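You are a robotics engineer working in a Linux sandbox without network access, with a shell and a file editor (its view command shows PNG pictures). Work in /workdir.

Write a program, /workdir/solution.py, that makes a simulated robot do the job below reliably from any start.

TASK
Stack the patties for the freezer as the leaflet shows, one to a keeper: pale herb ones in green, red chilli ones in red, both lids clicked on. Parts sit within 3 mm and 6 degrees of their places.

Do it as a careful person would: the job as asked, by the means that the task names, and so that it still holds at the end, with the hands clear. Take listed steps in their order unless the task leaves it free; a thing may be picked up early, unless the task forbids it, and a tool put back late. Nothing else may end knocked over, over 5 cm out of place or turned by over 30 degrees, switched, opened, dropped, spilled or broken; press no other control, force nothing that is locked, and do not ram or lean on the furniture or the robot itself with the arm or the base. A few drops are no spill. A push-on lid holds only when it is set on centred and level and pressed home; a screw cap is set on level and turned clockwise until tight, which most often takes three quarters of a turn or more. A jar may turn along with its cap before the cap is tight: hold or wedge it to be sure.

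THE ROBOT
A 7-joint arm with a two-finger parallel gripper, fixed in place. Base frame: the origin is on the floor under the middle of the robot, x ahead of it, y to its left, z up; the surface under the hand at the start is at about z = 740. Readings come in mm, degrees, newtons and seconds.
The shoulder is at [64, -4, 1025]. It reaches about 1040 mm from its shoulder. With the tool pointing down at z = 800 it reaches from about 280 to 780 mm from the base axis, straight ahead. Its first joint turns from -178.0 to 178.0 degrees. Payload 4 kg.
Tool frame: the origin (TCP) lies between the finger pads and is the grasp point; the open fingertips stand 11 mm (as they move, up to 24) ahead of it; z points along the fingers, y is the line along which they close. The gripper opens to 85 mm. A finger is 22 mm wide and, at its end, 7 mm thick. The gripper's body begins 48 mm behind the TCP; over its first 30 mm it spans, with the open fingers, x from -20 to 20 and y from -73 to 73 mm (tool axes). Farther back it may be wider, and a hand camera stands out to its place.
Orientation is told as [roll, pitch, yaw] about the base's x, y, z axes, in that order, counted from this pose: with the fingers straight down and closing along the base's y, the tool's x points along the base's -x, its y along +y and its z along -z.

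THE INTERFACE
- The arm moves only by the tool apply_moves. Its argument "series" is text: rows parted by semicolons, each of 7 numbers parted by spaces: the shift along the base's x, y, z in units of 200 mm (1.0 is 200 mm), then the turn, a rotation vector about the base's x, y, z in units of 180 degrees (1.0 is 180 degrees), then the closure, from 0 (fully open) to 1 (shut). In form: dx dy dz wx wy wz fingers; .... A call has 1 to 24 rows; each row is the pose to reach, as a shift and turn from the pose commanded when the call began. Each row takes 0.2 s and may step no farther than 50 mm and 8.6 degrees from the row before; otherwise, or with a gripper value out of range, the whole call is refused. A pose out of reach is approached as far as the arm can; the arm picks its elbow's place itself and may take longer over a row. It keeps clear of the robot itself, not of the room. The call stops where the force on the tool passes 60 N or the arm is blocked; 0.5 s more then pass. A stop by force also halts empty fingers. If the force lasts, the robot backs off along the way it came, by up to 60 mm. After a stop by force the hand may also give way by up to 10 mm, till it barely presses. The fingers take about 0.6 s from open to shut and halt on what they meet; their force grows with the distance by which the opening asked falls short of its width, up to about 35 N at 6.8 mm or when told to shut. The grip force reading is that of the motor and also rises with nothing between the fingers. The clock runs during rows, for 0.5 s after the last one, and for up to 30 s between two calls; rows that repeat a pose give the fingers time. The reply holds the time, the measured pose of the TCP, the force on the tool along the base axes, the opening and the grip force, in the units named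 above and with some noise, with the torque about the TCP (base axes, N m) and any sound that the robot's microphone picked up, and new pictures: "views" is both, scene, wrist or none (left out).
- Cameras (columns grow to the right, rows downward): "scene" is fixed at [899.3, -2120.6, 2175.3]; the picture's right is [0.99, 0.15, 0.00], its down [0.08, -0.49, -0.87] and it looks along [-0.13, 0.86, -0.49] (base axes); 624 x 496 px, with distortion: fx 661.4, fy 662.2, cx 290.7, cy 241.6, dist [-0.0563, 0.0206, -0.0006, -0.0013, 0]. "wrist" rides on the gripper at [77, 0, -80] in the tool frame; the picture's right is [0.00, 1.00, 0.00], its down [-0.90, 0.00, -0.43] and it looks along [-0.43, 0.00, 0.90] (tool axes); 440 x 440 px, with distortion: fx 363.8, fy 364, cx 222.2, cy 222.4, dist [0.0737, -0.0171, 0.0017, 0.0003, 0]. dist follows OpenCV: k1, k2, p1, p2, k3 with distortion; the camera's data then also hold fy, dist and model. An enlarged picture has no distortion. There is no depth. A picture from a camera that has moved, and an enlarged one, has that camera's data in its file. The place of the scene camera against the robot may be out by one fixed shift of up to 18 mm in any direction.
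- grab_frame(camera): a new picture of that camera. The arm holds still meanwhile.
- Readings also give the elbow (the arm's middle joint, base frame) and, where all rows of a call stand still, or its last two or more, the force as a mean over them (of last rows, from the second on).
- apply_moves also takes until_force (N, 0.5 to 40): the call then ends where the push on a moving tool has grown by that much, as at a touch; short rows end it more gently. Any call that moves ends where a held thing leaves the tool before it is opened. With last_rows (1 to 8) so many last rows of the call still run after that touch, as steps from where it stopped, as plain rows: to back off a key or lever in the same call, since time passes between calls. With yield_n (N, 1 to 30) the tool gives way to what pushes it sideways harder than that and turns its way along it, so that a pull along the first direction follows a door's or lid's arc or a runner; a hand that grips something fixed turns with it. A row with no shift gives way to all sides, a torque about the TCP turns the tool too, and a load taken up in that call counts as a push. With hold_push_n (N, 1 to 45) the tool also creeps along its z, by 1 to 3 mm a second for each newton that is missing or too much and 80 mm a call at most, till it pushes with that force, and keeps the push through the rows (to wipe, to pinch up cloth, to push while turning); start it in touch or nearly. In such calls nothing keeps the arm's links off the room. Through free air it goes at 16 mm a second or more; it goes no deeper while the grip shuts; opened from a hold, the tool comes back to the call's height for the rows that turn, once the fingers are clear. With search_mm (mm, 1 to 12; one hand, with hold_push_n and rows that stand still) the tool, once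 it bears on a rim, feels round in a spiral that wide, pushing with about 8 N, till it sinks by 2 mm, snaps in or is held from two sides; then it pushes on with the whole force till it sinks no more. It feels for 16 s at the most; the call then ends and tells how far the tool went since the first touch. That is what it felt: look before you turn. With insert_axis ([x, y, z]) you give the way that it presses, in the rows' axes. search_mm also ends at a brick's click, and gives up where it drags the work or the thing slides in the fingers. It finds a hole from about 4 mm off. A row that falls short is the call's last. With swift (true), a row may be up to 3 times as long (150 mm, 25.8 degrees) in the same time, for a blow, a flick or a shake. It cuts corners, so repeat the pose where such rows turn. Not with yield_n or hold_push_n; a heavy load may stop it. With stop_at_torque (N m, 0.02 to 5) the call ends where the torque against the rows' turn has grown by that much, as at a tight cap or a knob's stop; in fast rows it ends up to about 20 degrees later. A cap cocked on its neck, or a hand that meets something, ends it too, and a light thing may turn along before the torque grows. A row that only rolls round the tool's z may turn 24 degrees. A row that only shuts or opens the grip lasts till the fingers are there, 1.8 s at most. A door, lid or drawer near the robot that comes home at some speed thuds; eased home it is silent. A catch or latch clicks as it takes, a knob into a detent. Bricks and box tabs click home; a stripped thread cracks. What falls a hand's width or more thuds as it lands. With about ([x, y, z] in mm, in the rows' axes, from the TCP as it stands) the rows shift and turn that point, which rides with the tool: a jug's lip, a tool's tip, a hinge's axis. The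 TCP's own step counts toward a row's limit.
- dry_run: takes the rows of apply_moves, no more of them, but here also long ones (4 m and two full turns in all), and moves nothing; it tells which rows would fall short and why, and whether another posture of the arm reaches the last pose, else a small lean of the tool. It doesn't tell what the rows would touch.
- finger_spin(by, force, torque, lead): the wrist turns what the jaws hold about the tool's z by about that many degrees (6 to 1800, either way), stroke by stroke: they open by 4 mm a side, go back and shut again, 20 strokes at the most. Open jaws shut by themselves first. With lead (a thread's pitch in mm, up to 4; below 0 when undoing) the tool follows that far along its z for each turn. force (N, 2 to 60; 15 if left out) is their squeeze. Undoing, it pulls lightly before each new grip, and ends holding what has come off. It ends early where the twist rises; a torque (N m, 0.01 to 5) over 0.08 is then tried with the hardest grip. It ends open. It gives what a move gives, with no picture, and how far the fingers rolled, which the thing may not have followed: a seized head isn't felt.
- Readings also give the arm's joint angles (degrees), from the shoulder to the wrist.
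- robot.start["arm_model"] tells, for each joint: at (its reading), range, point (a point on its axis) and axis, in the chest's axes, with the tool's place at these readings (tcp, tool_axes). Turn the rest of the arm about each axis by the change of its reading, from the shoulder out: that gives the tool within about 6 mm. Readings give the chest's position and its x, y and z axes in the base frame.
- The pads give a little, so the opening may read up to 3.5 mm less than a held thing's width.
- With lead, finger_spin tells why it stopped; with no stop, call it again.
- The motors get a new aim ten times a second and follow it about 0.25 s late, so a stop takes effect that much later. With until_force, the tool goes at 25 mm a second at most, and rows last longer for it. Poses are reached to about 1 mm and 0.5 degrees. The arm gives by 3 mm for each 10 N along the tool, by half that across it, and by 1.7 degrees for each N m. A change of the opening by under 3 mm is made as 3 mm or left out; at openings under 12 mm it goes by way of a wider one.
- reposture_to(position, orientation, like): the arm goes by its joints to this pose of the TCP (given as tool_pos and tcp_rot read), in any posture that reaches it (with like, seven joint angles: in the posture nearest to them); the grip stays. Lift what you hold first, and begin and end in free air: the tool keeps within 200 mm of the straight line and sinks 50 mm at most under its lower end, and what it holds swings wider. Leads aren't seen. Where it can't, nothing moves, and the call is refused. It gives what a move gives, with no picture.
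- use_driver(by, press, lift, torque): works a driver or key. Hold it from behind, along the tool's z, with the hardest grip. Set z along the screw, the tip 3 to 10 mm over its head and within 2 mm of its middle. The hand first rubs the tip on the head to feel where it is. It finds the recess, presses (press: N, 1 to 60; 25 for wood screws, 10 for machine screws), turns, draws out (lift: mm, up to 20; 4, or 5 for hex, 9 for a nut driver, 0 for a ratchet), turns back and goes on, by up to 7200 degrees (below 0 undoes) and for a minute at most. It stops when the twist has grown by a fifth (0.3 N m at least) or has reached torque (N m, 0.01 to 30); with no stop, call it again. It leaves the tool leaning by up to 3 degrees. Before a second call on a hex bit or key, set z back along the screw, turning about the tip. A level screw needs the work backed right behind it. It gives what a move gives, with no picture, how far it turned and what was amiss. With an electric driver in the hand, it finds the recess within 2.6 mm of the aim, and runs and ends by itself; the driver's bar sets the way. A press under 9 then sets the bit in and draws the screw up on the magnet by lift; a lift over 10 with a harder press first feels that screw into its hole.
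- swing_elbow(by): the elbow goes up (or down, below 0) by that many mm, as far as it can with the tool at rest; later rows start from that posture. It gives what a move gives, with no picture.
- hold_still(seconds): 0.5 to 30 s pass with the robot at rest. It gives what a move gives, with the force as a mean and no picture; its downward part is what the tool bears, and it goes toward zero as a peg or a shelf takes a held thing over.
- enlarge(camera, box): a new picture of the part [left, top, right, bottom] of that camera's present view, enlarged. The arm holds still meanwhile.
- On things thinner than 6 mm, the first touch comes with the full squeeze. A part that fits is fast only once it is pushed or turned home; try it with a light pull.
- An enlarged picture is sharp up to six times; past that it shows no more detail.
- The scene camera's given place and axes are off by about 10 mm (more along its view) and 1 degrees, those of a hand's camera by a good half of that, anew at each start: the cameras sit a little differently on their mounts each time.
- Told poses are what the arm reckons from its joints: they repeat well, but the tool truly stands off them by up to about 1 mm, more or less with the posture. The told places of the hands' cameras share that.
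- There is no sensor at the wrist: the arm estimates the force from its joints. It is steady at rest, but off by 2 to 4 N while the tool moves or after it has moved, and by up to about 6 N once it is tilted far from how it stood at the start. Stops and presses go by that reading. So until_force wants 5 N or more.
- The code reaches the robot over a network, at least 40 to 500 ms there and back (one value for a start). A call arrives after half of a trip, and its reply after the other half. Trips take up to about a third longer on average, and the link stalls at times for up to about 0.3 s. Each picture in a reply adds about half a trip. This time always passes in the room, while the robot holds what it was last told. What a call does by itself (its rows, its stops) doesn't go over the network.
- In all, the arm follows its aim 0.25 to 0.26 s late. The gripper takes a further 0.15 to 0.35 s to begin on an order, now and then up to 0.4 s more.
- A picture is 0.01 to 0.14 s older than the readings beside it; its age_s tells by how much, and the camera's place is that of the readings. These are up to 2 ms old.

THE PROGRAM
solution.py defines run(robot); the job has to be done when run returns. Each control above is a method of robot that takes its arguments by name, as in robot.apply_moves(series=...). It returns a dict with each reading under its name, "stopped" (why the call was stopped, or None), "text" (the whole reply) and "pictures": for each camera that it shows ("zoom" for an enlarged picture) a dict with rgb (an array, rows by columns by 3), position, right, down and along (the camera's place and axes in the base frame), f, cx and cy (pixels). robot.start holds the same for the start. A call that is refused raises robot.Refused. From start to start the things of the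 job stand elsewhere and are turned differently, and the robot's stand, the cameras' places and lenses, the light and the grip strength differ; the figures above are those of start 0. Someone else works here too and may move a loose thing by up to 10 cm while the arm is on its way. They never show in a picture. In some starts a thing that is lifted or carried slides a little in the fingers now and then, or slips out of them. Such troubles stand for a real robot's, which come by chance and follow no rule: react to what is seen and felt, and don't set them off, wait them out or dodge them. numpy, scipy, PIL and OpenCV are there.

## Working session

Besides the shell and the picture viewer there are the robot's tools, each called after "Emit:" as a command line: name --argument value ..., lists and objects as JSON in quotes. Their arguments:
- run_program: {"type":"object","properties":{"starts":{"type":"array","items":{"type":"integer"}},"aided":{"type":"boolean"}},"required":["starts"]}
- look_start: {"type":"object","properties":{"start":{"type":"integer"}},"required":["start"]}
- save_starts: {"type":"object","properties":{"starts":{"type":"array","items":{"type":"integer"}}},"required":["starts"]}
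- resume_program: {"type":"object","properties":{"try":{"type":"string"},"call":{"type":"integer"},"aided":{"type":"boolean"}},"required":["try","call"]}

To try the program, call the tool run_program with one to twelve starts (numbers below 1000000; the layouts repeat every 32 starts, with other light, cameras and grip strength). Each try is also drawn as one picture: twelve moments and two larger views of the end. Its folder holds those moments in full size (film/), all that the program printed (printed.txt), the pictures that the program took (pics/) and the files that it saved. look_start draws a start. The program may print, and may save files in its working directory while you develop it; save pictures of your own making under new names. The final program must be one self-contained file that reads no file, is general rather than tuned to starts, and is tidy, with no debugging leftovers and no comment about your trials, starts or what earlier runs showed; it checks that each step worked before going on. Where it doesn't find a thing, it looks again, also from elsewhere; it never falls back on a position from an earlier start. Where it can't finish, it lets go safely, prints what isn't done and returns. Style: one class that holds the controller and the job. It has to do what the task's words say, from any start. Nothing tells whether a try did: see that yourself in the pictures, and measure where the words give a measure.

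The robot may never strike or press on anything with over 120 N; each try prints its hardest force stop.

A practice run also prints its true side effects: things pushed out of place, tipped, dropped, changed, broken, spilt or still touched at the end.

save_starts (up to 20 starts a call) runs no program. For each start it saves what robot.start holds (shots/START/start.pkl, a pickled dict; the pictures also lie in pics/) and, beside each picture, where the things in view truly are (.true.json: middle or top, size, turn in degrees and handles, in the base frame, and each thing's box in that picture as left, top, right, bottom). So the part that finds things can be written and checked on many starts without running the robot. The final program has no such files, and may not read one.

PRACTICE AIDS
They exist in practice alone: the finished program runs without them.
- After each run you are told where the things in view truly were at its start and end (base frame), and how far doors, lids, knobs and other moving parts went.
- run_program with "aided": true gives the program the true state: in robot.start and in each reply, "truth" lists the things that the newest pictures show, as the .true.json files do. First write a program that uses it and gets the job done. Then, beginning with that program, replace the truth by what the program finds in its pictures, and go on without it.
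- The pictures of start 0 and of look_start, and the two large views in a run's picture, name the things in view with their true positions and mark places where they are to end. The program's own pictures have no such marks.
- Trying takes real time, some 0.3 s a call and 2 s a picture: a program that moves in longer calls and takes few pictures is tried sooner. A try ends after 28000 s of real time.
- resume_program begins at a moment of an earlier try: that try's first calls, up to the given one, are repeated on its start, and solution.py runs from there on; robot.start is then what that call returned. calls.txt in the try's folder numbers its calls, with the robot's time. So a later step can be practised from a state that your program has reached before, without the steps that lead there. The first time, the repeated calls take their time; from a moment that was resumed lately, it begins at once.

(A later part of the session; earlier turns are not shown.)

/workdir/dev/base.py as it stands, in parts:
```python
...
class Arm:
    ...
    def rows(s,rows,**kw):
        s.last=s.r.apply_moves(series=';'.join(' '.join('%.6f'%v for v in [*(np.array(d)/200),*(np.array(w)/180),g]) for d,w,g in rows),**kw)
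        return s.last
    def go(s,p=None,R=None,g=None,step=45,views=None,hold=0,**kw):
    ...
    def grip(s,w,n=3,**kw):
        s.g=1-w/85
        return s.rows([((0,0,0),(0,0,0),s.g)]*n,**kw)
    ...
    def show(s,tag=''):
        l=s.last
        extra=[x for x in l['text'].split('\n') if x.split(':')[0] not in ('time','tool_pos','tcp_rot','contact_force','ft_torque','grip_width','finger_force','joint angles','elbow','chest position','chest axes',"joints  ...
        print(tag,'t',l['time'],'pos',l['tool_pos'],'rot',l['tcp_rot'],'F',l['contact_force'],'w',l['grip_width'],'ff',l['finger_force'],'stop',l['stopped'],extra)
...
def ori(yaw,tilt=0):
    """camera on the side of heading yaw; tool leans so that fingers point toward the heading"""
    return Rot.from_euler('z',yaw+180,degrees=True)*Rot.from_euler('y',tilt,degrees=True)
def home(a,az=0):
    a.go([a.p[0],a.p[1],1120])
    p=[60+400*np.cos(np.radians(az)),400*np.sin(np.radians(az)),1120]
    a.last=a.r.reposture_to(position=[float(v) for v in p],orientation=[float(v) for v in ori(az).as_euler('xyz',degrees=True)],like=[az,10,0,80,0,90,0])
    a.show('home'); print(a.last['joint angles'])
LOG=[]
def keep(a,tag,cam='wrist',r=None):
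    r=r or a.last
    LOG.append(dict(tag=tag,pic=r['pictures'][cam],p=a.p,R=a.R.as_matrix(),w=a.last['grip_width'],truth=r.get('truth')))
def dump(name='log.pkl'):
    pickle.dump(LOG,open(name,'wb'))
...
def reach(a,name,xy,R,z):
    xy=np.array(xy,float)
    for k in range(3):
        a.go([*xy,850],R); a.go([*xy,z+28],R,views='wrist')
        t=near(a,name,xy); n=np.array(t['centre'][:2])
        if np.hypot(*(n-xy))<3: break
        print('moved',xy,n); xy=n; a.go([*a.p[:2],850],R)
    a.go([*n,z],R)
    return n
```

View /workdir/dev/a.png

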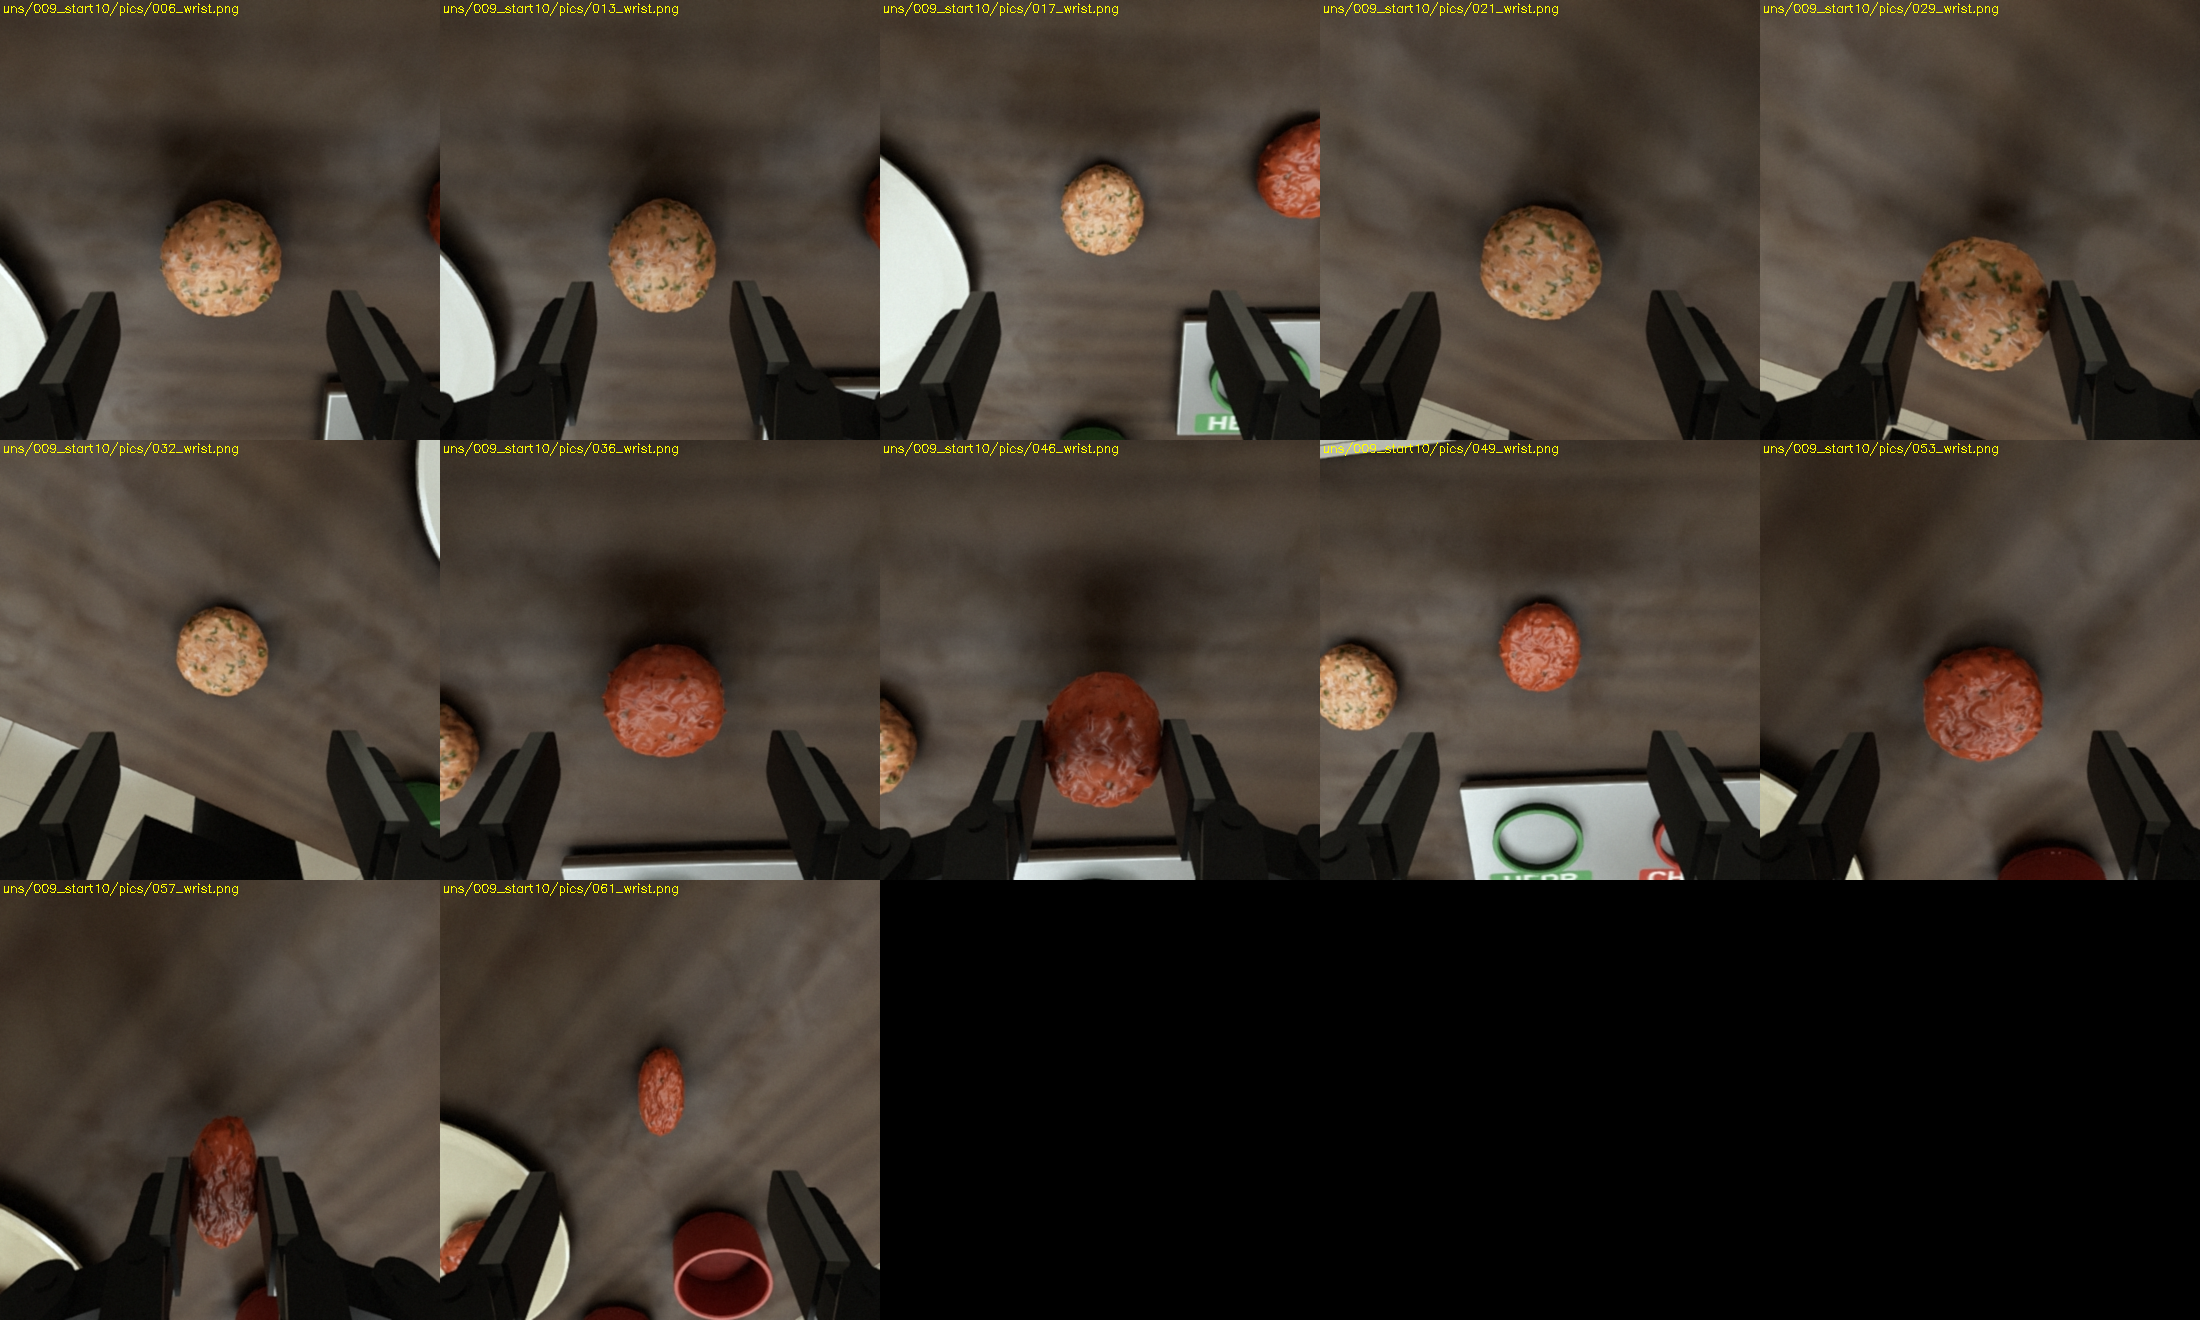

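```bash
cd /workdir && cat >> dev/base.py <<'E'
def brief(a,tag):
    l=a.last; print('  %s t%.1f w%.1f f%.1f z%.1f Fz%.1f %s'%(tag,l['time'],l['grip_width'],l['finger_force'],l['tool_pos'][2],l['contact_force'][2],(l['stopped'] or '')[:50]),end=' |')
PAT=[('herb patty',(371,251),30,0),('herb patty',(611,139),10,6),('herb patty',(592,-19),0,0),('chilli patty',(614,-125),0,0),('chilli patty',(468,-578),-50,0),('chilli patty',(485,-417),-40,5)]
E
cat dev/base.py > solution.py; cat >> solution.py <<'E'
def run(robot):
    a=Arm(robot)
    home(a)
    for (name,xy,yaw,dz),w in zip(PAT,(49,48.5,48,47.5,47,46)):
        a.grip(64); R=ori(yaw); z=769+dz
        P=reach(a,name,xy,R,z); print(name,w,end='')
        a.grip(w,n=1); brief(a,'g')
        for k in range(2):
            a.last=robot.hold_still(seconds=0.5); brief(a,'s')
        a.go([*P,z+30],R); brief(a,'up')
        a.go([*P,z+1],R); brief(a,'dn'); a.grip(64); a.go([*P,z+30],R,views='wrist'); keep(a,'p2'); print()
        a.go([*P,850],R)
    dump()
E
```

```text
(no output)
```

Emit:
run_program --starts '[10,42]' --aided true

```text
start 10: the program ran to its end; ended at 123 s after 74 calls; force stops 0; side effects: ke herb patty1 broken; picture: runs/010_start10/film.png
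truly, at the start (base frame, mm): keeper holder middle [469.0, -177.0, 749.0], turned -88.0 degrees; green keeper middle [385.0, -12.0, 758.0], turned 84.0 degrees; herb patty middle [371.0, 251.0, 749.0], turned 3.0 degrees; green keeper middle [328.0, 78.0, 758.0], turned -57.0 degrees; herb patty middle [611.0, 139.0, 756.0], turned -52.0 degrees; green keeper middle [294.0, -21.0, 758.0], turned 0.0 degrees; herb patty middle [592.0, -19.0, 749.0], turned -72.0 degrees; red keeper middle [331.0, -297.0, 758.0], turned 16.0 degrees; chilli patty middle [614.0, -125.0, 749.0], turned -93.0 degrees; red keeper middle [365.0, -398.0, 758.0], turned 73.0 degrees; chilli patty middle [468.0, -578.0, 749.0], turned 21.0 degrees; chilli patty middle [485.0, -417.0, 754.0], turned -63.0 degrees; green lid middle [333.0, -99.0, 752.0], turned 86.0 degrees; red lid middle [320.0, -186.0, 752.0], turned -64.0 degrees; leaflet middle [814.0, -130.0, 873.0], turned -83.0 degrees; patty plate middle [521.0, -398.0, 747.0], turned 88.0 degrees
truly, at the end (base frame, mm): keeper holder middle [469.0, -177.0, 749.0], turned -88.0 degrees; green keeper middle [385.0, -12.0, 758.0], turned 84.0 degrees; herb patty middle [370.0, 250.0, 749.0], turned 3.0 degrees; green keeper middle [328.0, 78.0, 758.0], turned -57.0 degrees; herb patty middle [607.0, 139.0, 754.0], turned -49.0 degrees; green keeper middle [294.0, -21.0, 758.0], turned 0.0 degrees; herb patty middle [593.0, -18.0, 749.0], turned -73.0 degrees; red keeper middle [331.0, -297.0, 758.0], turned 16.0 degrees; chilli patty middle [615.0, -125.0, 749.0], turned -93.0 degrees; red keeper middle [365.0, -398.0, 758.0], turned 73.0 degrees; chilli patty middle [468.0, -581.0, 749.0], turned 21.0 degrees; red keeper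 middle [365.0, -511.0, 758.0], turned -37.0 degrees; chilli patty middle [485.0, -418.0, 754.0], turned -63.0 degrees; green lid middle [333.0, -99.0, 752.0], turned 86.0 degrees; red lid middle [320.0, -186.0, 752.0], turned -64.0 degrees; patty plate middle [521.0, -398.0, 747.0], turned 88.0 degrees
home t 10.0 pos [459.6, 0.2, 1120.2] rot [0.1, -0.1, 179.9] F [-1.6, 0.5, -0.2] w 85.1 ff 0.1 stop None []
[0.5, 11.8, 0.7, 79.5, 0.0, 88.9, 0.1]
herb patty 49  g t19.1 w48.5 f5.6 z770.1 Fz0.6  |  s t20.6 w48.8 f4.7 z770.1 Fz0.6  |  s t22.0 w48.8 f4.7 z770.1 Fz0.7  |  up t23.2 w48.5 f4.3 z798.9 Fz-1.2  |  dn t24.4 w48.5 f4.7 z769.8 Fz-0.6  |
herb patty 48.5  g t38.2 w48.5 f0.1 z774.4 Fz-1.4 stopped in row 1: the held thing left the tool; th |  s t39.7 w48.5 f0.1 z774.5 Fz-1.4  |  s t41.1 w48.5 f0.0 z774.5 Fz-1.4  |  up t42.2 w48.5 f0.1 z805.0 Fz-2.3  |  dn t43.5 w48.5 f0.0 z776.0 Fz-1.7  |
herb patty 48  g t57.6 w48.5 f3.8 z769.5 Fz-0.5  |  s t59.0 w48.8 f4.6 z769.5 Fz-0.1  |  s t60.5 w48.8 f4.0 z769.5 Fz-0.1  |  up t61.7 w48.8 f4.3 z798.9 Fz-1.5  |  dn t62.8 w48.5 f4.1 z769.8 Fz-2.2  |
chilli patty 47.5  g t75.1 w48.5 f4.6 z769.6 Fz-0.5  |  s t76.5 w48.5 f4.7 z769.6 Fz-0.4  |  s t78.0 w48.5 f5.0 z769.6 Fz-0.3  |  up t79.1 w48.5 f4.3 z797.6 Fz-1.7  |  dn t80.2 w48.5 f4.8 z771.1 Fz-1.9  |
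chilli patty 47  g t94.0 w48.8 f4.5 z769.8 Fz-1.3  |  s t95.5 w48.8 f4.3 z769.7 Fz-0.9  |  s t96.8 w48.8 f4.9 z769.7 Fz-0.9  |  up t98.0 w48.8 f3.7 z797.0 Fz-2.7  |  dn t99.3 w48.5 f4.2 z771.1 Fz-3.1  |
chilli patty 46  g t113.2 w48.5 f6.6 z775.5 Fz1.6  |  s t114.6 w48.5 f6.1 z775.5 Fz1.9  |  s t116.1 w48.5 f6.8 z775.5 Fz1.9  |  up t117.3 w48.5 f6.0 z802.5 Fz-2.8  |  dn t118.5 w48.1 f6.4 z776.0 Fz-2.0  |

start 42: the program ran to its end; ended at 99 s after 74 calls; force stops 0; side effects: ke herb patty0 broken; picture: runs/010_start42/film.png
truly, at the start (base frame, mm): keeper holder middle [469.0, -176.0, 749.0], turned -88.0 degrees; green keeper middle [385.0, -12.0, 758.0], turned 84.0 degrees; herb patty middle [371.0, 251.0, 749.0], turned 3.0 degrees; green keeper middle [328.0, 78.0, 758.0], turned -57.0 degrees; herb patty middle [610.0, 139.0, 756.0], turned -52.0 degrees; green keeper middle [294.0, -21.0, 758.0], turned 0.0 degrees; herb patty middle [592.0, -19.0, 749.0], turned -72.0 degrees; red keeper middle [331.0, -297.0, 758.0], turned 16.0 degrees; chilli patty middle [615.0, -125.0, 749.0], turned -93.0 degrees; red keeper middle [365.0, -398.0, 758.0], turned 73.0 degrees; chilli patty middle [468.0, -578.0, 749.0], turned 21.0 degrees; red keeper middle [365.0, -511.0, 758.0], turned -37.0 degrees; chilli patty middle [485.0, -417.0, 754.0], turned -63.0 degrees; green lid middle [333.0, -99.0, 752.0], turned 86.0 degrees; red lid middle [320.0, -186.0, 752.0], turned -64.0 degrees; patty plate middle [553.0, 154.0, 747.0], turned 82.0 degrees
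truly, at the end (base frame, mm): keeper holder middle [469.0, -176.0, 749.0], turned -88.0 degrees; green keeper middle [385.0, -12.0, 758.0], turned 84.0 degrees; herb patty middle [371.0, 251.0, 749.0], turned 3.0 degrees; green keeper middle [328.0, 78.0, 758.0], turned -57.0 degrees; herb patty middle [610.0, 140.0, 755.0], turned -53.0 degrees; green keeper middle [294.0, -21.0, 758.0], turned 0.0 degrees; herb patty middle [593.0, -19.0, 749.0], turned -72.0 degrees; red keeper middle [331.0, -297.0, 758.0], turned 16.0 degrees; chilli patty middle [616.0, -125.0, 749.0], turned -105.0 degrees; red keeper middle [365.0, -398.0, 758.0], turned 73.0 degrees; chilli patty middle [467.0, -577.0, 749.0], turned 21.0 degrees; red keeper middle [365.0, -511.0, 758.0], turned -37.0 degrees; chilli patty middle [484.0, -417.0, 754.0], turned -63.0 degrees; green lid middle [333.0, -99.0, 752.0], turned 86.0 degrees; red lid middle [320.0, -186.0, 752.0], turned -64.0 degrees; patty plate middle [522.0, -398.0, 747.0], turned 88.0 degrees
home t 9.7 pos [459.8, 0.0, 1119.9] rot [-0.1, -0.1, 179.9] F [0.0, 0.2, 0.5] w 85.2 ff 0.2 stop None []
[0.5, 11.8, 1.0, 79.5, -0.3, 88.8, 0.4]
herb patty 49  g t18.0 w48.8 f0.1 z768.4 Fz1.8 stopped in row 1: the held thing left the tool; th |  s t19.1 w48.8 f0.0 z768.6 Fz1.8  |  s t20.3 w48.8 f0.2 z768.5 Fz1.8  |  up t21.1 w48.8 f0.1 z799.9 Fz-0.9  |  dn t21.9 w48.8 f0.1 z768.8 Fz-0.4  |
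herb patty 48.5  g t32.0 w49.7 f2.4 z775.5 Fz0.7  |  s t33.2 w49.7 f2.2 z775.5 Fz0.8  |  s t34.3 w49.7 f2.3 z775.5 Fz0.8  |  up t35.2 w49.7 f2.2 z804.4 Fz-0.4  |  dn t36.0 w49.7 f1.9 z776.8 Fz-1.0  |
herb patty 48  g t45.5 w49.1 f2.8 z769.7 Fz-2.4  |  s t46.6 w49.1 f3.0 z769.7 Fz-2.2  |  s t47.8 w49.1 f2.7 z769.7 Fz-2.3  |  up t48.6 w49.1 f2.9 z798.6 Fz-1.3  |  dn t49.5 w49.1 f2.8 z770.2 Fz-1.6  |
chilli patty 47.5  g t59.2 w48.8 f5.0 z770.1 Fz1.3  |  s t60.3 w48.8 f4.8 z770.1 Fz1.4  |  s t61.5 w48.8 f4.8 z770.1 Fz1.4  |  up t62.3 w48.0 f0.0 z798.9 Fz0.8  |  dn t63.1 w47.2 f1.3 z776.3 Fz1.6 stopped in row 1: the held thing left the tool; th |
chilli patty 47  g t74.4 w48.8 f4.5 z769.1 Fz2.5  |  s t75.5 w48.8 f4.7 z769.1 Fz2.9  |  s t76.7 w48.8 f5.1 z769.1 Fz3.0  |  up t77.9 w48.8 f4.4 z799.2 Fz-1.3  |  dn t79.1 w48.8 f4.6 z769.2 Fz-1.1  |
chilli patty 46  g t90.6 w48.4 f5.6 z775.4 Fz1.1  |  s t91.8 w48.4 f5.8 z775.4 Fz1.3  |  s t92.9 w48.4 f6.0 z775.4 Fz1.3  |  up t93.9 w48.4 f5.4 z803.5 Fz-1.1  |  dn t94.8 w48.0 f5.9 z775.8 Fz-0.5  |
```

```bash
cd /workdir && cat dev/base.py > solution.py; cat >> solution.py <<'E'
def run(robot):
    a=Arm(robot)
    home(a)
    for (name,xy,yaw,dz),w in zip(PAT,(47,46.5,46,45.5,45,44)):
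        a.grip(64); R=ori(yaw); z=769+dz
        P=reach(a,name,xy,R,z); print(name,w,end='')
        for k in range(5):
            R=ori(yaw+(k-2)*25)
            a.go([*P,z],R)
            a.grip(w,n=1); l=a.last; print(' [%.1f %.1f%s'%(l['grip_width'],l['finger_force'],'!' if l['stopped'] else ''),end='')
            a.go([*P,z+15],R); l=a.last; print(' > %.1f %.1f%s]'%(l['grip_width'],l['finger_force'],'!' if l['stopped'] else ''),end='')
            a.go([*P,z+1.5],R); a.grip(62,n=1)
        a.go([*P,z+30],R,views='wrist'); keep(a,'p2'); print()
        a.go([*P,850],R)
    dump()
E
```

```text
(no output)
```

Emit:
run_program --starts '[10,42,74]' --aided true

```text
start 10: the program ran to its end; ended at 305 s after 188 calls; force stops 0; side effects: ke herb patty0 broken; ke chilli patty1 broken; ke chilli patty2 broken; picture: runs/011_start10/film.png
truly, at the start (base frame, mm): keeper holder middle [469.0, -177.0, 749.0], turned -88.0 degrees; green keeper middle [385.0, -12.0, 758.0], turned 84.0 degrees; herb patty middle [371.0, 251.0, 749.0], turned 3.0 degrees; green keeper middle [328.0, 78.0, 758.0], turned -57.0 degrees; herb patty middle [611.0, 139.0, 756.0], turned -52.0 degrees; green keeper middle [294.0, -21.0, 758.0], turned 0.0 degrees; herb patty middle [592.0, -19.0, 749.0], turned -72.0 degrees; red keeper middle [331.0, -297.0, 758.0], turned 16.0 degrees; chilli patty middle [614.0, -125.0, 749.0], turned -93.0 degrees; red keeper middle [365.0, -398.0, 758.0], turned 73.0 degrees; chilli patty middle [468.0, -578.0, 749.0], turned 21.0 degrees; chilli patty middle [485.0, -417.0, 754.0], turned -63.0 degrees; green lid middle [333.0, -99.0, 752.0], turned 86.0 degrees; red lid middle [320.0, -186.0, 752.0],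 turned -64.0 degrees; leaflet middle [814.0, -130.0, 873.0], turned -83.0 degrees; patty plate middle [521.0, -398.0, 747.0], turned 88.0 degrees
truly, at the end (base frame, mm): keeper holder middle [469.0, -177.0, 749.0], turned -88.0 degrees; green keeper middle [385.0, -12.0, 758.0], turned 84.0 degrees; herb patty middle [371.0, 252.0, 749.0], turned 3.0 degrees; green keeper middle [328.0, 78.0, 758.0], turned -57.0 degrees; herb patty middle [606.0, 135.0, 754.0], turned -52.0 degrees; green keeper middle [294.0, -21.0, 758.0], turned 0.0 degrees; herb patty middle [592.0, -19.0, 749.0], turned -73.0 degrees; red keeper middle [331.0, -297.0, 758.0], turned 16.0 degrees; chilli patty middle [615.0, -125.0, 749.0], turned -95.0 degrees; red keeper middle [365.0, -398.0, 758.0], turned 73.0 degrees; chilli patty middle [473.0, -579.0, 749.0], turned 34.0 degrees; red keeper middle [365.0, -511.0, 758.0], turned -37.0 degrees; chilli patty middle [484.0, -418.0, 754.0], turned -64.0 degrees; green lid middle [333.0, -99.0, 752.0], turned 86.0 degrees; red lid middle [320.0, -186.0, 752.0], turned -64.0 degrees; patty plate middle [521.0, -398.0, 747.0], turned 88.0 degrees
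home t 10.0 pos [460.2, -0.1, 1120.3] rot [0.0, 0.1, 179.9] F [-1.3, 1.3, 0.8] w 85.1 ff 0.1 stop None []
[1.0, 11.7, 1.6, 79.6, -0.3, 88.6, 0.5]
herb patty 47 [48.8 4.5 > 48.8 4.6] [47.7 13.6 > 47.7 0.0!] [47.7 0.1 > 47.7 0.0] [48.1 0.9 > 48.1 1.0] [48.1 3.4 > 48.1 3.7]
herb patty 46.5 [48.1 3.9 > 48.1 4.4] [48.5 4.8 > 48.5 4.8] [48.1 6.6 > 48.1 5.7] [48.5 6.0 > 48.1 5.9] [48.5 5.2 > 48.5 5.5]
herb patty 46 [48.1 6.5 > 48.1 5.9] [47.4 9.0 > 48.5 1.3!] [46.6 3.3 > 46.6 2.8] [47.4 5.0 > 47.4 4.7] [47.4 5.7 > 47.4 5.6]
chilli patty 45.5 [47.4 9.7 > 47.4 9.6] [48.1 7.1 > 48.1 6.6] [48.1 7.6 > 48.1 7.4] [47.7 7.6 > 47.7 7.7] [46.6 14.9 > 45.1 0.0!]
chilli patty 45 [46.6 10.4 > 44.8 0.0!] [45.5 2.2 > 45.5 2.0] [45.9 5.7 > 45.9 5.8] [46.6 6.7 > 46.6 7.2] [46.6 9.7 > 35.5 0.1!]
chilli patty 44 [46.6 9.1 > 46.6 8.8] [46.6 8.7 > 46.6 9.0] [46.2 9.8 > 46.2 9.0] [45.5 11.4 > 44.0 0.1!] [44.0 0.2 > 44.0 0.1]

start 42: the program ran to its end; ended at 240 s after 188 calls; force stops 0; side effects: ke herb patty0 broken; ke herb patty1 broken; ke herb patty2 broken; ke chilli patty0 broken; ke chilli patty2 broken; picture: runs/011_start42/film.png
truly, at the start (base frame, mm): keeper holder middle [469.0, -176.0, 749.0], turned -88.0 degrees; green keeper middle [385.0, -12.0, 758.0], turned 84.0 degrees; herb patty middle [371.0, 251.0, 749.0], turned 3.0 degrees; green keeper middle [328.0, 78.0, 758.0], turned -57.0 degrees; herb patty middle [610.0, 139.0, 756.0], turned -52.0 degrees; green keeper middle [294.0, -21.0, 758.0], turned 0.0 degrees; herb patty middle [592.0, -19.0, 749.0], turned -72.0 degrees; red keeper middle [331.0, -297.0, 758.0], turned 16.0 degrees; chilli patty middle [615.0, -125.0, 749.0], turned -93.0 degrees; red keeper middle [365.0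, -398.0, 758.0], turned 73.0 degrees; chilli patty middle [468.0, -578.0, 749.0], turned 21.0 degrees; red keeper middle [365.0, -511.0, 758.0], turned -37.0 degrees; chilli patty middle [485.0, -417.0, 754.0], turned -63.0 degrees; green lid middle [333.0, -99.0, 752.0], turned 86.0 degrees; red lid middle [320.0, -186.0, 752.0], turned -64.0 degrees; patty plate middle [553.0, 154.0, 747.0], turned 82.0 degrees
truly, at the end (base frame, mm): keeper holder middle [469.0, -176.0, 749.0], turned -88.0 degrees; green keeper middle [385.0, -12.0, 758.0], turned 84.0 degrees; herb patty middle [372.0, 257.0, 749.0], turned 3.0 degrees; green keeper middle [328.0, 78.0, 758.0], turned -57.0 degrees; herb patty middle [607.0, 137.0, 754.0], turned -51.0 degrees; green keeper middle [294.0, -21.0, 758.0], turned 0.0 degrees; herb patty middle [592.0, -20.0, 749.0], turned -71.0 degrees; red keeper middle [331.0, -297.0, 758.0], turned 16.0 degrees; chilli patty middle [617.0, -123.0, 749.0], turned -95.0 degrees; red keeper middle [365.0, -398.0, 758.0], turned 73.0 degrees; chilli patty middle [471.0, -578.0, 749.0], turned 31.0 degrees; red keeper middle [365.0, -511.0, 758.0], turned -37.0 degrees; chilli patty middle [484.0, -411.0, 754.0], turned -65.0 degrees; green lid middle [333.0, -99.0, 752.0], turned 86.0 degrees; red lid middle [320.0, -186.0, 752.0], turned -64.0 degrees; patty plate middle [522.0, -398.0, 747.0], turned 88.0 degrees
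home t 9.7 pos [459.6, 0.2, 1119.9] rot [0.0, 0.0, 180.0] F [1.3, -0.4, 0.2] w 85.2 ff 0.2 stop None []
[3.1, 11.6, 4.3, 79.7, -0.9, 88.7, 1.1]
herb patty 47 [48.8 4.4 > 48.8 4.0] [47.2 19.6 > 46.8 0.1!] [46.8 0.2 > 46.8 0.1] [47.6 2.1 > 47.6 1.8] [47.6 5.1 > 47.6 4.1]
herb patty 46.5 [48.0 4.4 > 48.0 4.5] [48.0 4.8 > 48.0 5.2] [48.4 4.2 > 48.4 4.0] [56.0 0.2! > 46.8 1.1!] [47.2 1.5 > 47.2 1.0]
herb patty 46 [48.4 6.5 > 48.0 6.0] [43.2 25.1 > 47.2 0.1!] [46.4 0.0 > 46.4 0.0] [46.0 0.0! > 46.0 0.1] [46.4 1.5 > 46.4 1.4]
chilli patty 45.5 [47.6 7.2 > 47.6 7.5] [43.2 28.1 > 45.6 0.0!] [45.6 1.1 > 46.0 1.0] [46.4 2.3 > 46.4 2.3] [47.2 5.9 > 47.2 5.4]
chilli patty 45 [47.2 8.0 > 47.2 8.7] [47.2 7.8 > 47.2 8.2] [47.2 7.9 > 47.2 8.4] [47.6 8.6 > 47.2 8.7] [46.8 9.5 > 48.4 17.4]
chilli patty 44 [46.8 9.9 > 46.4 9.1] [46.8 8.8 > 46.8 8.5] [45.6 10.7 > 46.0 7.7] [46.4 9.4 > 46.4 9.3] [45.6 4.7! > 44.5 0.1!]

start 74: the program ran to its end; ended at 303 s after 194 calls; force stops 0; side effects: none; picture: runs/011_start74/film.png
truly, at the start (base frame, mm): keeper holder middle [469.0, -176.0, 749.0], turned -88.0 degrees; green keeper middle [385.0, -12.0, 758.0], turned 84.0 degrees; herb patty middle [371.0, 251.0, 749.0], turned 3.0 degrees; green keeper middle [328.0, 78.0, 758.0], turned -57.0 degrees; herb patty middle [610.0, 139.0, 756.0], turned -52.0 degrees; green keeper middle [294.0, -21.0, 758.0], turned 0.0 degrees; herb patty middle [592.0, -19.0, 749.0], turned -72.0 degrees; red keeper middle [331.0, -297.0, 758.0], turned 16.0 degrees; chilli patty middle [615.0, -125.0, 749.0], turned -93.0 degrees; red keeper middle [365.0, -398.0, 758.0], turned 73.0 degrees; chilli patty middle [468.0, -578.0, 749.0], turned 21.0 degrees; red keeper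 middle [365.0, -511.0, 758.0], turned -37.0 degrees; chilli patty middle [485.0, -417.0, 754.0], turned -63.0 degrees; green lid middle [333.0, -99.0, 752.0], turned 86.0 degrees; red lid middle [320.0, -186.0, 752.0], turned -64.0 degrees; patty plate middle [522.0, -398.0, 747.0], turned 88.0 degrees
truly, at the end (base frame, mm): keeper holder middle [469.0, -176.0, 749.0], turned -88.0 degrees; green keeper middle [385.0, -12.0, 758.0], turned 84.0 degrees; herb patty middle [370.0, 242.0, 749.0], turned 1.0 degrees; green keeper middle [328.0, 78.0, 758.0], turned -57.0 degrees; herb patty middle [607.0, 138.0, 754.0], turned -53.0 degrees; green keeper middle [294.0, -21.0, 758.0], turned 0.0 degrees; herb patty middle [592.0, -18.0, 749.0], turned -73.0 degrees; red keeper middle [331.0, -297.0, 758.0], turned 16.0 degrees; chilli patty middle [562.0, -209.0, 749.0], turned -94.0 degrees; red keeper middle [365.0, -398.0, 758.0], turned 73.0 degrees; chilli patty middle [468.0, -580.0, 749.0], turned 25.0 degrees; red keeper middle [365.0, -511.0, 758.0], turned -37.0 degrees; chilli patty middle [486.0, -418.0, 754.0], turned -64.0 degrees; green lid middle [333.0, -99.0, 752.0], turned 86.0 degrees; red lid middle [320.0, -186.0, 752.0], turned -64.0 degrees; patty plate middle [522.0, -398.0, 747.0], turned 88.0 degrees
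home t 8.1 pos [459.8, -0.5, 1120.3] rot [0.2, 0.1, 179.9] F [0.8, 1.1, 0.3] w 85.2 ff 0.0 stop None []
[-0.1, 11.6, 0.0, 79.6, 0.2, 88.6, 0.0]
herb patty 47 [49.1 4.4 > 49.1 4.0] [48.8 6.2 > 47.6 0.8!] [48.0 1.6 > 48.0 1.4] [47.6 4.1 > 47.6 3.8] [48.4 3.0 > 48.4 3.2]
herb patty 46.5 [48.0 4.7 > 48.0 4.7] [48.4 4.1 > 48.4 4.3] [48.4 5.6 > 48.4 5.7] [49.1 4.6 > 48.8 4.5] [48.8 5.8 > 48.8 5.6]
herb patty 46 [48.8 5.8 > 48.8 5.7] [48.4 6.1 > 48.4 6.3] [48.4 5.8 > 48.4 5.3] [48.4 5.7 > 48.4 6.1] [48.0 5.3 > 48.0 5.1]
moved [ 614. -125.] [ 588. -166.]
moved [ 588. -166.] [ 561. -209.]
chilli patty 45.5 [48.4 7.2 > 48.4 6.8] [48.4 6.7 > 48.4 6.8] [48.4 6.6 > 48.4 7.0] [48.4 6.9 > 48.0 6.4] [48.0 6.9 > 48.0 6.8]
chilli patty 45 [47.6 7.1 > 47.6 7.4] [48.0 8.0 > 47.6 7.8] [48.0 7.9 > 48.0 7.7] [47.6 8.0 > 47.6 8.3] [48.0 7.4 > 48.0 7.4]
chilli patty 44 [47.6 9.8 > 47.6 10.3] [47.6 10.0 > 47.6 10.2] [47.6 9.4 > 47.6 9.3] [47.6 9.7 > 47.6 8.9] [47.6 9.2 > 47.6 9.3]
```

```bash
cd /workdir && cat dev/base.py > solution.py; cat >> solution.py <<'E'
def run(robot):
    a=Arm(robot)
    home(a)
    for (name,xy,_,dz),w,yaw in zip(PAT,(47,47,47,47,47,47),(5,35,-25,-25,0,10)):
        a.grip(64); R=ori(yaw); z=769+dz
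        P=reach(a,name,xy,R,z); print(name[0],w,end='')
        for k in range(8):
            a.go([*P,z],R)
            a.grip(w,n=1); l=a.last; print(' [%.1f %.1f%s'%(l['grip_width'],l['finger_force'],'!' if l['stopped'] else ''),end='')
            a.last=robot.hold_still(seconds=0.5); l=a.last; print(' > %.1f %.1f%s]'%(l['grip_width'],l['finger_force'],'!' if l['stopped'] else ''),end='')
            a.grip(62,n=1)
            if not 2.5<l['finger_force']<8: break
        print()
        a.go([*P,850],R)
E
```

```text
(no output)
```

Emit:
run_program --starts '[10,42]' --aided true

```text
start 10: the program ran to its end; ended at 206 s after 130 calls; force stops 0; side effects: ke herb patty0 broken; ke herb patty1 broken; ke herb patty2 broken; ke chilli patty0 broken; ke chilli patty2 broken; picture: runs/012_start10/film.png
truly, at the start (base frame, mm): keeper holder middle [469.0, -177.0, 749.0], turned -88.0 degrees; green keeper middle [385.0, -12.0, 758.0], turned 84.0 degrees; herb patty middle [371.0, 251.0, 749.0], turned 3.0 degrees; green keeper middle [328.0, 78.0, 758.0], turned -57.0 degrees; herb patty middle [611.0, 139.0, 756.0], turned -52.0 degrees; green keeper middle [294.0, -21.0, 758.0], turned 0.0 degrees; herb patty middle [592.0, -19.0, 749.0], turned -72.0 degrees; red keeper middle [331.0, -297.0, 758.0], turned 16.0 degrees; chilli patty middle [614.0, -125.0, 749.0], turned -93.0 degrees; red keeper middle [365.0, -398.0, 758.0], turned 73.0 degrees; chilli patty middle [468.0, -578.0, 749.0], turned 21.0 degrees; chilli patty middle [485.0, -417.0, 754.0], turned -63.0 degrees; green lid middle [333.0, -99.0, 752.0], turned 86.0 degrees; red lid middle [320.0, -186.0, 752.0], turned -64.0 degrees; leaflet middle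 [814.0, -130.0, 873.0], turned -83.0 degrees; patty plate middle [521.0, -398.0, 747.0], turned 88.0 degrees
truly, at the end (base frame, mm): keeper holder middle [469.0, -177.0, 749.0], turned -88.0 degrees; green keeper middle [385.0, -12.0, 758.0], turned 84.0 degrees; herb patty middle [371.0, 251.0, 749.0], turned 3.0 degrees; green keeper middle [328.0, 78.0, 758.0], turned -57.0 degrees; herb patty middle [607.0, 136.0, 754.0], turned -53.0 degrees; green keeper middle [294.0, -21.0, 758.0], turned 0.0 degrees; herb patty middle [592.0, -19.0, 749.0], turned -73.0 degrees; red keeper middle [331.0, -297.0, 758.0], turned 16.0 degrees; chilli patty middle [614.0, -125.0, 749.0], turned -94.0 degrees; red keeper middle [365.0, -398.0, 758.0], turned 73.0 degrees; chilli patty middle [492.0, -664.0, 749.0], turned 18.0 degrees; red keeper middle [365.0, -511.0, 758.0], turned -37.0 degrees; chilli patty middle [485.0, -418.0, 754.0], turned -64.0 degrees; green lid middle [333.0, -99.0, 752.0], turned 86.0 degrees; red lid middle [320.0, -186.0, 752.0], turned -64.0 degrees; patty plate middle [521.0, -398.0, 747.0], turned 88.0 degrees
home t 10.0 pos [459.6, 0.2, 1120.2] rot [0.1, -0.1, 179.9] F [-1.6, 0.5, -0.2] w 85.1 ff 0.1 stop None []
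[0.5, 11.8, 0.7, 79.5, 0.0, 88.9, 0.1]
h 47 [48.8 4.1 > 48.8 4.7] [48.1 6.9 > 48.1 6.4] [48.5 5.2 > 48.5 5.9] [46.6 0.1! > 46.6 0.1]
h 47 [48.8 4.6 > 48.8 5.4] [48.8 4.8 > 48.8 4.6] [48.8 4.5 > 48.8 4.8] [47.7 13.4 > 46.6 0.1]
h 47 [48.5 4.8 > 48.5 5.0] [48.8 5.3 > 48.8 4.6] [48.8 4.0 > 48.8 4.0] [45.5 30.9 > 46.6 0.8]
c 47 [48.5 4.7 > 48.5 5.0] [48.8 4.8 > 48.8 5.1] [48.8 4.7 > 48.8 3.8] [47.7 12.4 > 48.8 5.6] [48.8 4.9 > 48.8 4.9] [47.7 12.1 > 47.4 0.0]
moved [ 468. -578.] [ 487. -645.]
moved [ 487. -645.] [ 492. -664.]
c 47 [47.4 0.0 > 47.4 0.0]
c 47 [48.5 3.9 > 48.8 4.1] [48.8 4.1 > 48.8 4.6] [48.5 4.6 > 48.8 3.9] [47.7 8.5 > 47.7 0.0]

start 42: the program ran to its end; ended at 205 s after 170 calls; force stops 0; side effects: ke herb patty2 broken; ke chilli patty0 broken; ke chilli patty1 broken; ke chilli patty2 broken; picture: runs/012_start42/film.png
truly, at the start (base frame, mm): keeper holder middle [469.0, -176.0, 749.0], turned -88.0 degrees; green keeper middle [385.0, -12.0, 758.0], turned 84.0 degrees; herb patty middle [371.0, 251.0, 749.0], turned 3.0 degrees; green keeper middle [328.0, 78.0, 758.0], turned -57.0 degrees; herb patty middle [610.0, 139.0, 756.0], turned -52.0 degrees; green keeper middle [294.0, -21.0, 758.0], turned 0.0 degrees; herb patty middle [592.0, -19.0, 749.0], turned -72.0 degrees; red keeper middle [331.0, -297.0, 758.0], turned 16.0 degrees; chilli patty middle [615.0, -125.0, 749.0], turned -93.0 degrees; red keeper middle [365.0, -398.0, 758.0], turned 73.0 degrees; chilli patty middle [468.0, -578.0, 749.0], turned 21.0 degrees; red keeper middle [365.0, -511.0, 758.0], turned -37.0 degrees; chilli patty middle [485.0, -417.0, 754.0], turned -63.0 degrees; green lid middle [333.0, -99.0, 752.0], turned 86.0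 degrees; red lid middle [320.0, -186.0, 752.0], turned -64.0 degrees; patty plate middle [553.0, 154.0, 747.0], turned 82.0 degrees
truly, at the end (base frame, mm): keeper holder middle [469.0, -176.0, 749.0], turned -88.0 degrees; green keeper middle [385.0, -12.0, 758.0], turned 84.0 degrees; herb patty middle [371.0, 251.0, 749.0], turned 3.0 degrees; green keeper middle [328.0, 78.0, 758.0], turned -57.0 degrees; herb patty middle [606.0, 136.0, 754.0], turned -53.0 degrees; green keeper middle [294.0, -21.0, 758.0], turned 0.0 degrees; herb patty middle [592.0, -19.0, 749.0], turned -72.0 degrees; red keeper middle [331.0, -297.0, 758.0], turned 16.0 degrees; chilli patty middle [572.0, -213.0, 749.0], turned -99.0 degrees; red keeper middle [365.0, -398.0, 758.0], turned 73.0 degrees; chilli patty middle [468.0, -578.0, 749.0], turned 20.0 degrees; red keeper middle [365.0, -511.0, 758.0], turned -37.0 degrees; chilli patty middle [485.0, -418.0, 754.0], turned -64.0 degrees; green lid middle [333.0, -99.0, 752.0], turned 86.0 degrees; red lid middle [320.0, -186.0, 752.0], turned -64.0 degrees; patty plate middle [522.0, -398.0, 747.0], turned 88.0 degrees
home t 9.7 pos [459.8, 0.0, 1119.9] rot [-0.1, -0.1, 179.9] F [0.0, 0.2, 0.5] w 85.2 ff 0.2 stop None []
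[0.5, 11.8, 1.0, 79.5, -0.3, 88.8, 0.4]
h 47 [48.8 4.1 > 48.8 4.4] [48.4 5.8 > 48.4 5.0] [48.4 4.6 > 48.4 5.0] [48.8 4.7 > 48.8 4.6] [47.6 11.9 > 48.4 4.4] [48.8 4.5 > 48.8 5.3] [48.8 4.1 > 48.8 4.0] [48.0 5.8 > 48.0 6.4]
h 47 [48.4 5.2 > 48.4 6.1] [48.4 5.3 > 48.4 5.4] [48.8 4.6 > 48.8 4.4] [48.8 5.0 > 48.8 4.2] [48.0 5.7 > 48.4 6.0] [48.0 6.4 > 48.0 5.4] [48.4 5.9 > 48.4 5.7] [48.8 4.5 > 48.8 4.6]
h 47 [48.8 4.4 > 48.8 4.5] [48.8 4.6 > 48.8 4.5] [46.0 32.8 > 47.2 0.0]
moved [ 614. -125.] [ 593. -169.]
moved [ 593. -169.] [ 571. -212.]
c 47 [48.0 5.9 > 48.0 6.4] [48.0 5.6 > 48.0 5.2] [48.4 5.0 > 48.4 4.8] [48.4 4.2 > 48.4 5.1] [48.4 4.3 > 48.4 4.2] [48.8 4.4 > 42.0 15.1]
c 47 [48.8 4.6 > 48.8 4.5] [48.0 6.5 > 48.4 6.0] [48.0 5.9 > 48.0 6.2] [43.6 24.6 > 48.0 0.1]
c 47 [48.4 4.4 > 48.4 4.4] [48.4 3.5 > 48.4 4.1] [48.4 3.6 > 48.4 4.7] [43.9 26.0 > 46.8 0.0]
```

```bash
cd /workdir && cat dev/base.py > solution.py; cat >> solution.py <<'E'
def run(robot):
    a=Arm(robot)
    home(a); out=open('grips.txt','w')
    Z=(0,0,0); g=lambda w:1-w/85
    for (name,xy,yaw,dz),v in zip(PAT,'ABCDEF'):
        a.grip(64); R=ori(yaw); z=769+dz
        P=reach(a,name,xy,R,z); print(v,end=' ')
        for k in range(14):
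            if v=='F': a.go([*P,z+25],R); a.grip(70,n=1)
            a.go([*P,z],R); t0=a.last['time']
            if v in 'ADF': a.grip(47,n=1)
            if v=='B': a.grip(53.5,n=1); t0=a.last['time']; a.grip(47,n=1)
            if v=='C': a.rows([((0,0,0.4*i),Z,g(47)) for i in (1,2,3,4)]); a.g=g(47)
            if v=='E': a.rows([((0,0,0.2*i),Z,g(62-15*i/10)) for i in range(1,11)]); a.g=g(47)
            l=a.last; r=[l['time']-t0,l['grip_width'],l['finger_force']]
            for j in range(2):
                a.last=robot.hold_still(seconds=0.5); l=a.last; r+=[l['grip_width'],l['finger_force']]
            ok=all(2.5<f<8 for f in r[2::2])
            out.write(v+' %d '%k+' '.join('%.1f'%x for x in r)+'\n')
            print('%.0f'%l['finger_force'] if ok else '[%s]'%' '.join('%.1f'%x for x in r),end=' ')
            a.grip(85 if v=='D' else 62,n=1)
            if not 2.5<l['finger_force']<8: break
        print()
        a.go([*P,850],R)
    out.close()
E
python3 - <<'E'
s=open('/workdir/dev/base.py').read()
s=s.replace("for k in range(3):\n        a.go([*xy,850]","for k in range(6):\n        a.go([*xy,850]").replace("print('moved',xy,n); ","").replace("a.show('home'); print(a.last['joint angles'])","")
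open('/workdir/dev/base.py','w').write(s)
t=open('/workdir/solution.py').read()
open('/workdir/solution.py','w').write(s+t[t.index('def run('):])
E
```

```text
(no output)
```

Emit:
run_program --starts '[10,42]' --aided true

```text
start 10: the program ran to its end; ended at 409 s after 256 calls; force stops 0; side effects: ke herb patty1 broken; ke chilli patty0 broken; ke chilli patty1 broken; picture: runs/013_start10/film.png
truly, at the start (base frame, mm): keeper holder middle [469.0, -177.0, 749.0], turned -88.0 degrees; green keeper middle [385.0, -12.0, 758.0], turned 84.0 degrees; herb patty middle [371.0, 251.0, 749.0], turned 3.0 degrees; green keeper middle [328.0, 78.0, 758.0], turned -57.0 degrees; herb patty middle [611.0, 139.0, 756.0], turned -52.0 degrees; green keeper middle [294.0, -21.0, 758.0], turned 0.0 degrees; herb patty middle [592.0, -19.0, 749.0], turned -72.0 degrees; red keeper middle [331.0, -297.0, 758.0], turned 16.0 degrees; chilli patty middle [614.0, -125.0, 749.0], turned -93.0 degrees; red keeper middle [365.0, -398.0, 758.0], turned 73.0 degrees; chilli patty middle [468.0, -578.0, 749.0], turned 21.0 degrees; chilli patty middle [485.0, -417.0, 754.0], turned -63.0 degrees; green lid middle [333.0, -99.0, 752.0], turned 86.0 degrees; red lid middle [320.0, -186.0, 752.0], turned -64.0 degrees; leaflet middle [814.0, -130.0, 873.0], turned -83.0 degrees; patty plate middle [521.0, -398.0, 747.0], turned 88.0 degrees
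truly, at the end (base frame, mm): keeper holder middle [469.0, -177.0, 749.0], turned -88.0 degrees; green keeper middle [385.0, -12.0, 758.0], turned 84.0 degrees; herb patty middle [370.0, 250.0, 749.0], turned 3.0 degrees; green keeper middle [328.0, 78.0, 758.0], turned -57.0 degrees; herb patty middle [610.0, 138.0, 756.0], turned -52.0 degrees; green keeper middle [294.0, -21.0, 758.0], turned 0.0 degrees; herb patty middle [592.0, -19.0, 749.0], turned -79.0 degrees; red keeper middle [331.0, -297.0, 758.0], turned 16.0 degrees; chilli patty middle [615.0, -126.0, 749.0], turned -94.0 degrees; red keeper middle [365.0, -398.0, 758.0], turned 73.0 degrees; chilli patty middle [467.0, -578.0, 749.0], turned 21.0 degrees; red keeper middle [365.0, -511.0, 758.0], turned -37.0 degrees; chilli patty middle [485.0, -417.0, 754.0], turned -64.0 degrees; green lid middle [333.0, -99.0, 752.0], turned 86.0 degrees; red lid middle [320.0, -186.0, 752.0], turned -64.0 degrees; patty plate middle [521.0, -398.0, 747.0], turned 88.0 degrees
A 4 [2.1 48.1 14.1 47.7 2.9 47.7 2.1] 
B [1.4 47.4 12.6 47.7 0.0 47.7 0.0] 
C 5 6 6 6 4 5 4 4 3 3 4 3 4 4 
D 5 5 5 5 [2.7 47.4 0.1 47.4 0.1 47.4 0.0] 
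E 6 6 [4.5 47.4 0.1 47.4 0.0 47.4 0.0] 
F 5 5 4 4 4 4 4 3 4 4 4 4 4 4

start 42: the program ran to its end; ended at 135 s after 99 calls; force stops 0; side effects: ke herb patty0 broken; ke herb patty1 broken; ke herb patty2 broken; ke chilli patty0 broken; ke chilli patty1 broken; ke chilli patty2 broken; picture: runs/013_start42/film.png
truly, at the start (base frame, mm): keeper holder middle [469.0, -176.0, 749.0], turned -88.0 degrees; green keeper middle [385.0, -12.0, 758.0], turned 84.0 degrees; herb patty middle [371.0, 251.0, 749.0], turned 3.0 degrees; green keeper middle [328.0, 78.0, 758.0], turned -57.0 degrees; herb patty middle [610.0, 139.0, 756.0], turned -52.0 degrees; green keeper middle [294.0, -21.0, 758.0], turned 0.0 degrees; herb patty middle [592.0, -19.0, 749.0], turned -72.0 degrees; red keeper middle [331.0, -297.0, 758.0], turned 16.0 degrees; chilli patty middle [615.0, -125.0, 749.0], turned -93.0 degrees; red keeper middle [365.0, -398.0, 758.0], turned 73.0 degrees; chilli patty middle [468.0, -578.0, 749.0], turned 21.0 degrees; red keeper middle [365.0, -511.0, 758.0], turned -37.0 degrees; chilli patty middle [485.0, -417.0, 754.0], turned -63.0 degrees; green lid middle [333.0, -99.0, 752.0], turned 86.0 degrees; red lid middle [320.0, -186.0, 752.0], turned -64.0 degrees; patty plate middle [553.0, 154.0, 747.0], turned 82.0 degrees
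truly, at the end (base frame, mm): keeper holder middle [469.0, -176.0, 749.0], turned -88.0 degrees; green keeper middle [385.0, -12.0, 758.0], turned 84.0 degrees; herb patty middle [370.0, 251.0, 749.0], turned 3.0 degrees; green keeper middle [328.0, 78.0, 758.0], turned -57.0 degrees; herb patty middle [608.0, 138.0, 755.0], turned -54.0 degrees; green keeper middle [294.0, -21.0, 758.0], turned 0.0 degrees; herb patty middle [592.0, -19.0, 749.0], turned -72.0 degrees; red keeper middle [331.0, -297.0, 758.0], turned 16.0 degrees; chilli patty middle [615.0, -125.0, 749.0], turned -94.0 degrees; red keeper middle [365.0, -398.0, 758.0], turned 73.0 degrees; chilli patty middle [468.0, -579.0, 749.0], turned 21.0 degrees; red keeper middle [365.0, -511.0, 758.0], turned -37.0 degrees; chilli patty middle [484.0, -417.0, 754.0], turned -63.0 degrees; green lid middle [333.0, -99.0, 752.0], turned 86.0 degrees; red lid middle [320.0, -186.0, 752.0], turned -64.0 degrees; patty plate middle [522.0, -398.0, 747.0], turned 88.0 degrees
A 4 [1.3 46.8 23.1 47.2 0.0 47.2 0.1] 
B 6 6 [2.1 47.2 0.0 47.2 0.1 47.2 0.1] 
C [2.1 47.2 0.0 47.2 0.0 47.2 0.1] 
D 5 4 [2.2 46.8 0.0 46.8 0.0 46.8 0.0] 
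E [3.3 47.2 13.8 47.2 0.1 47.2 0.0] 
F 5 [2.1 49.1 7.2 47.2 0.1 47.2 0.0]
```

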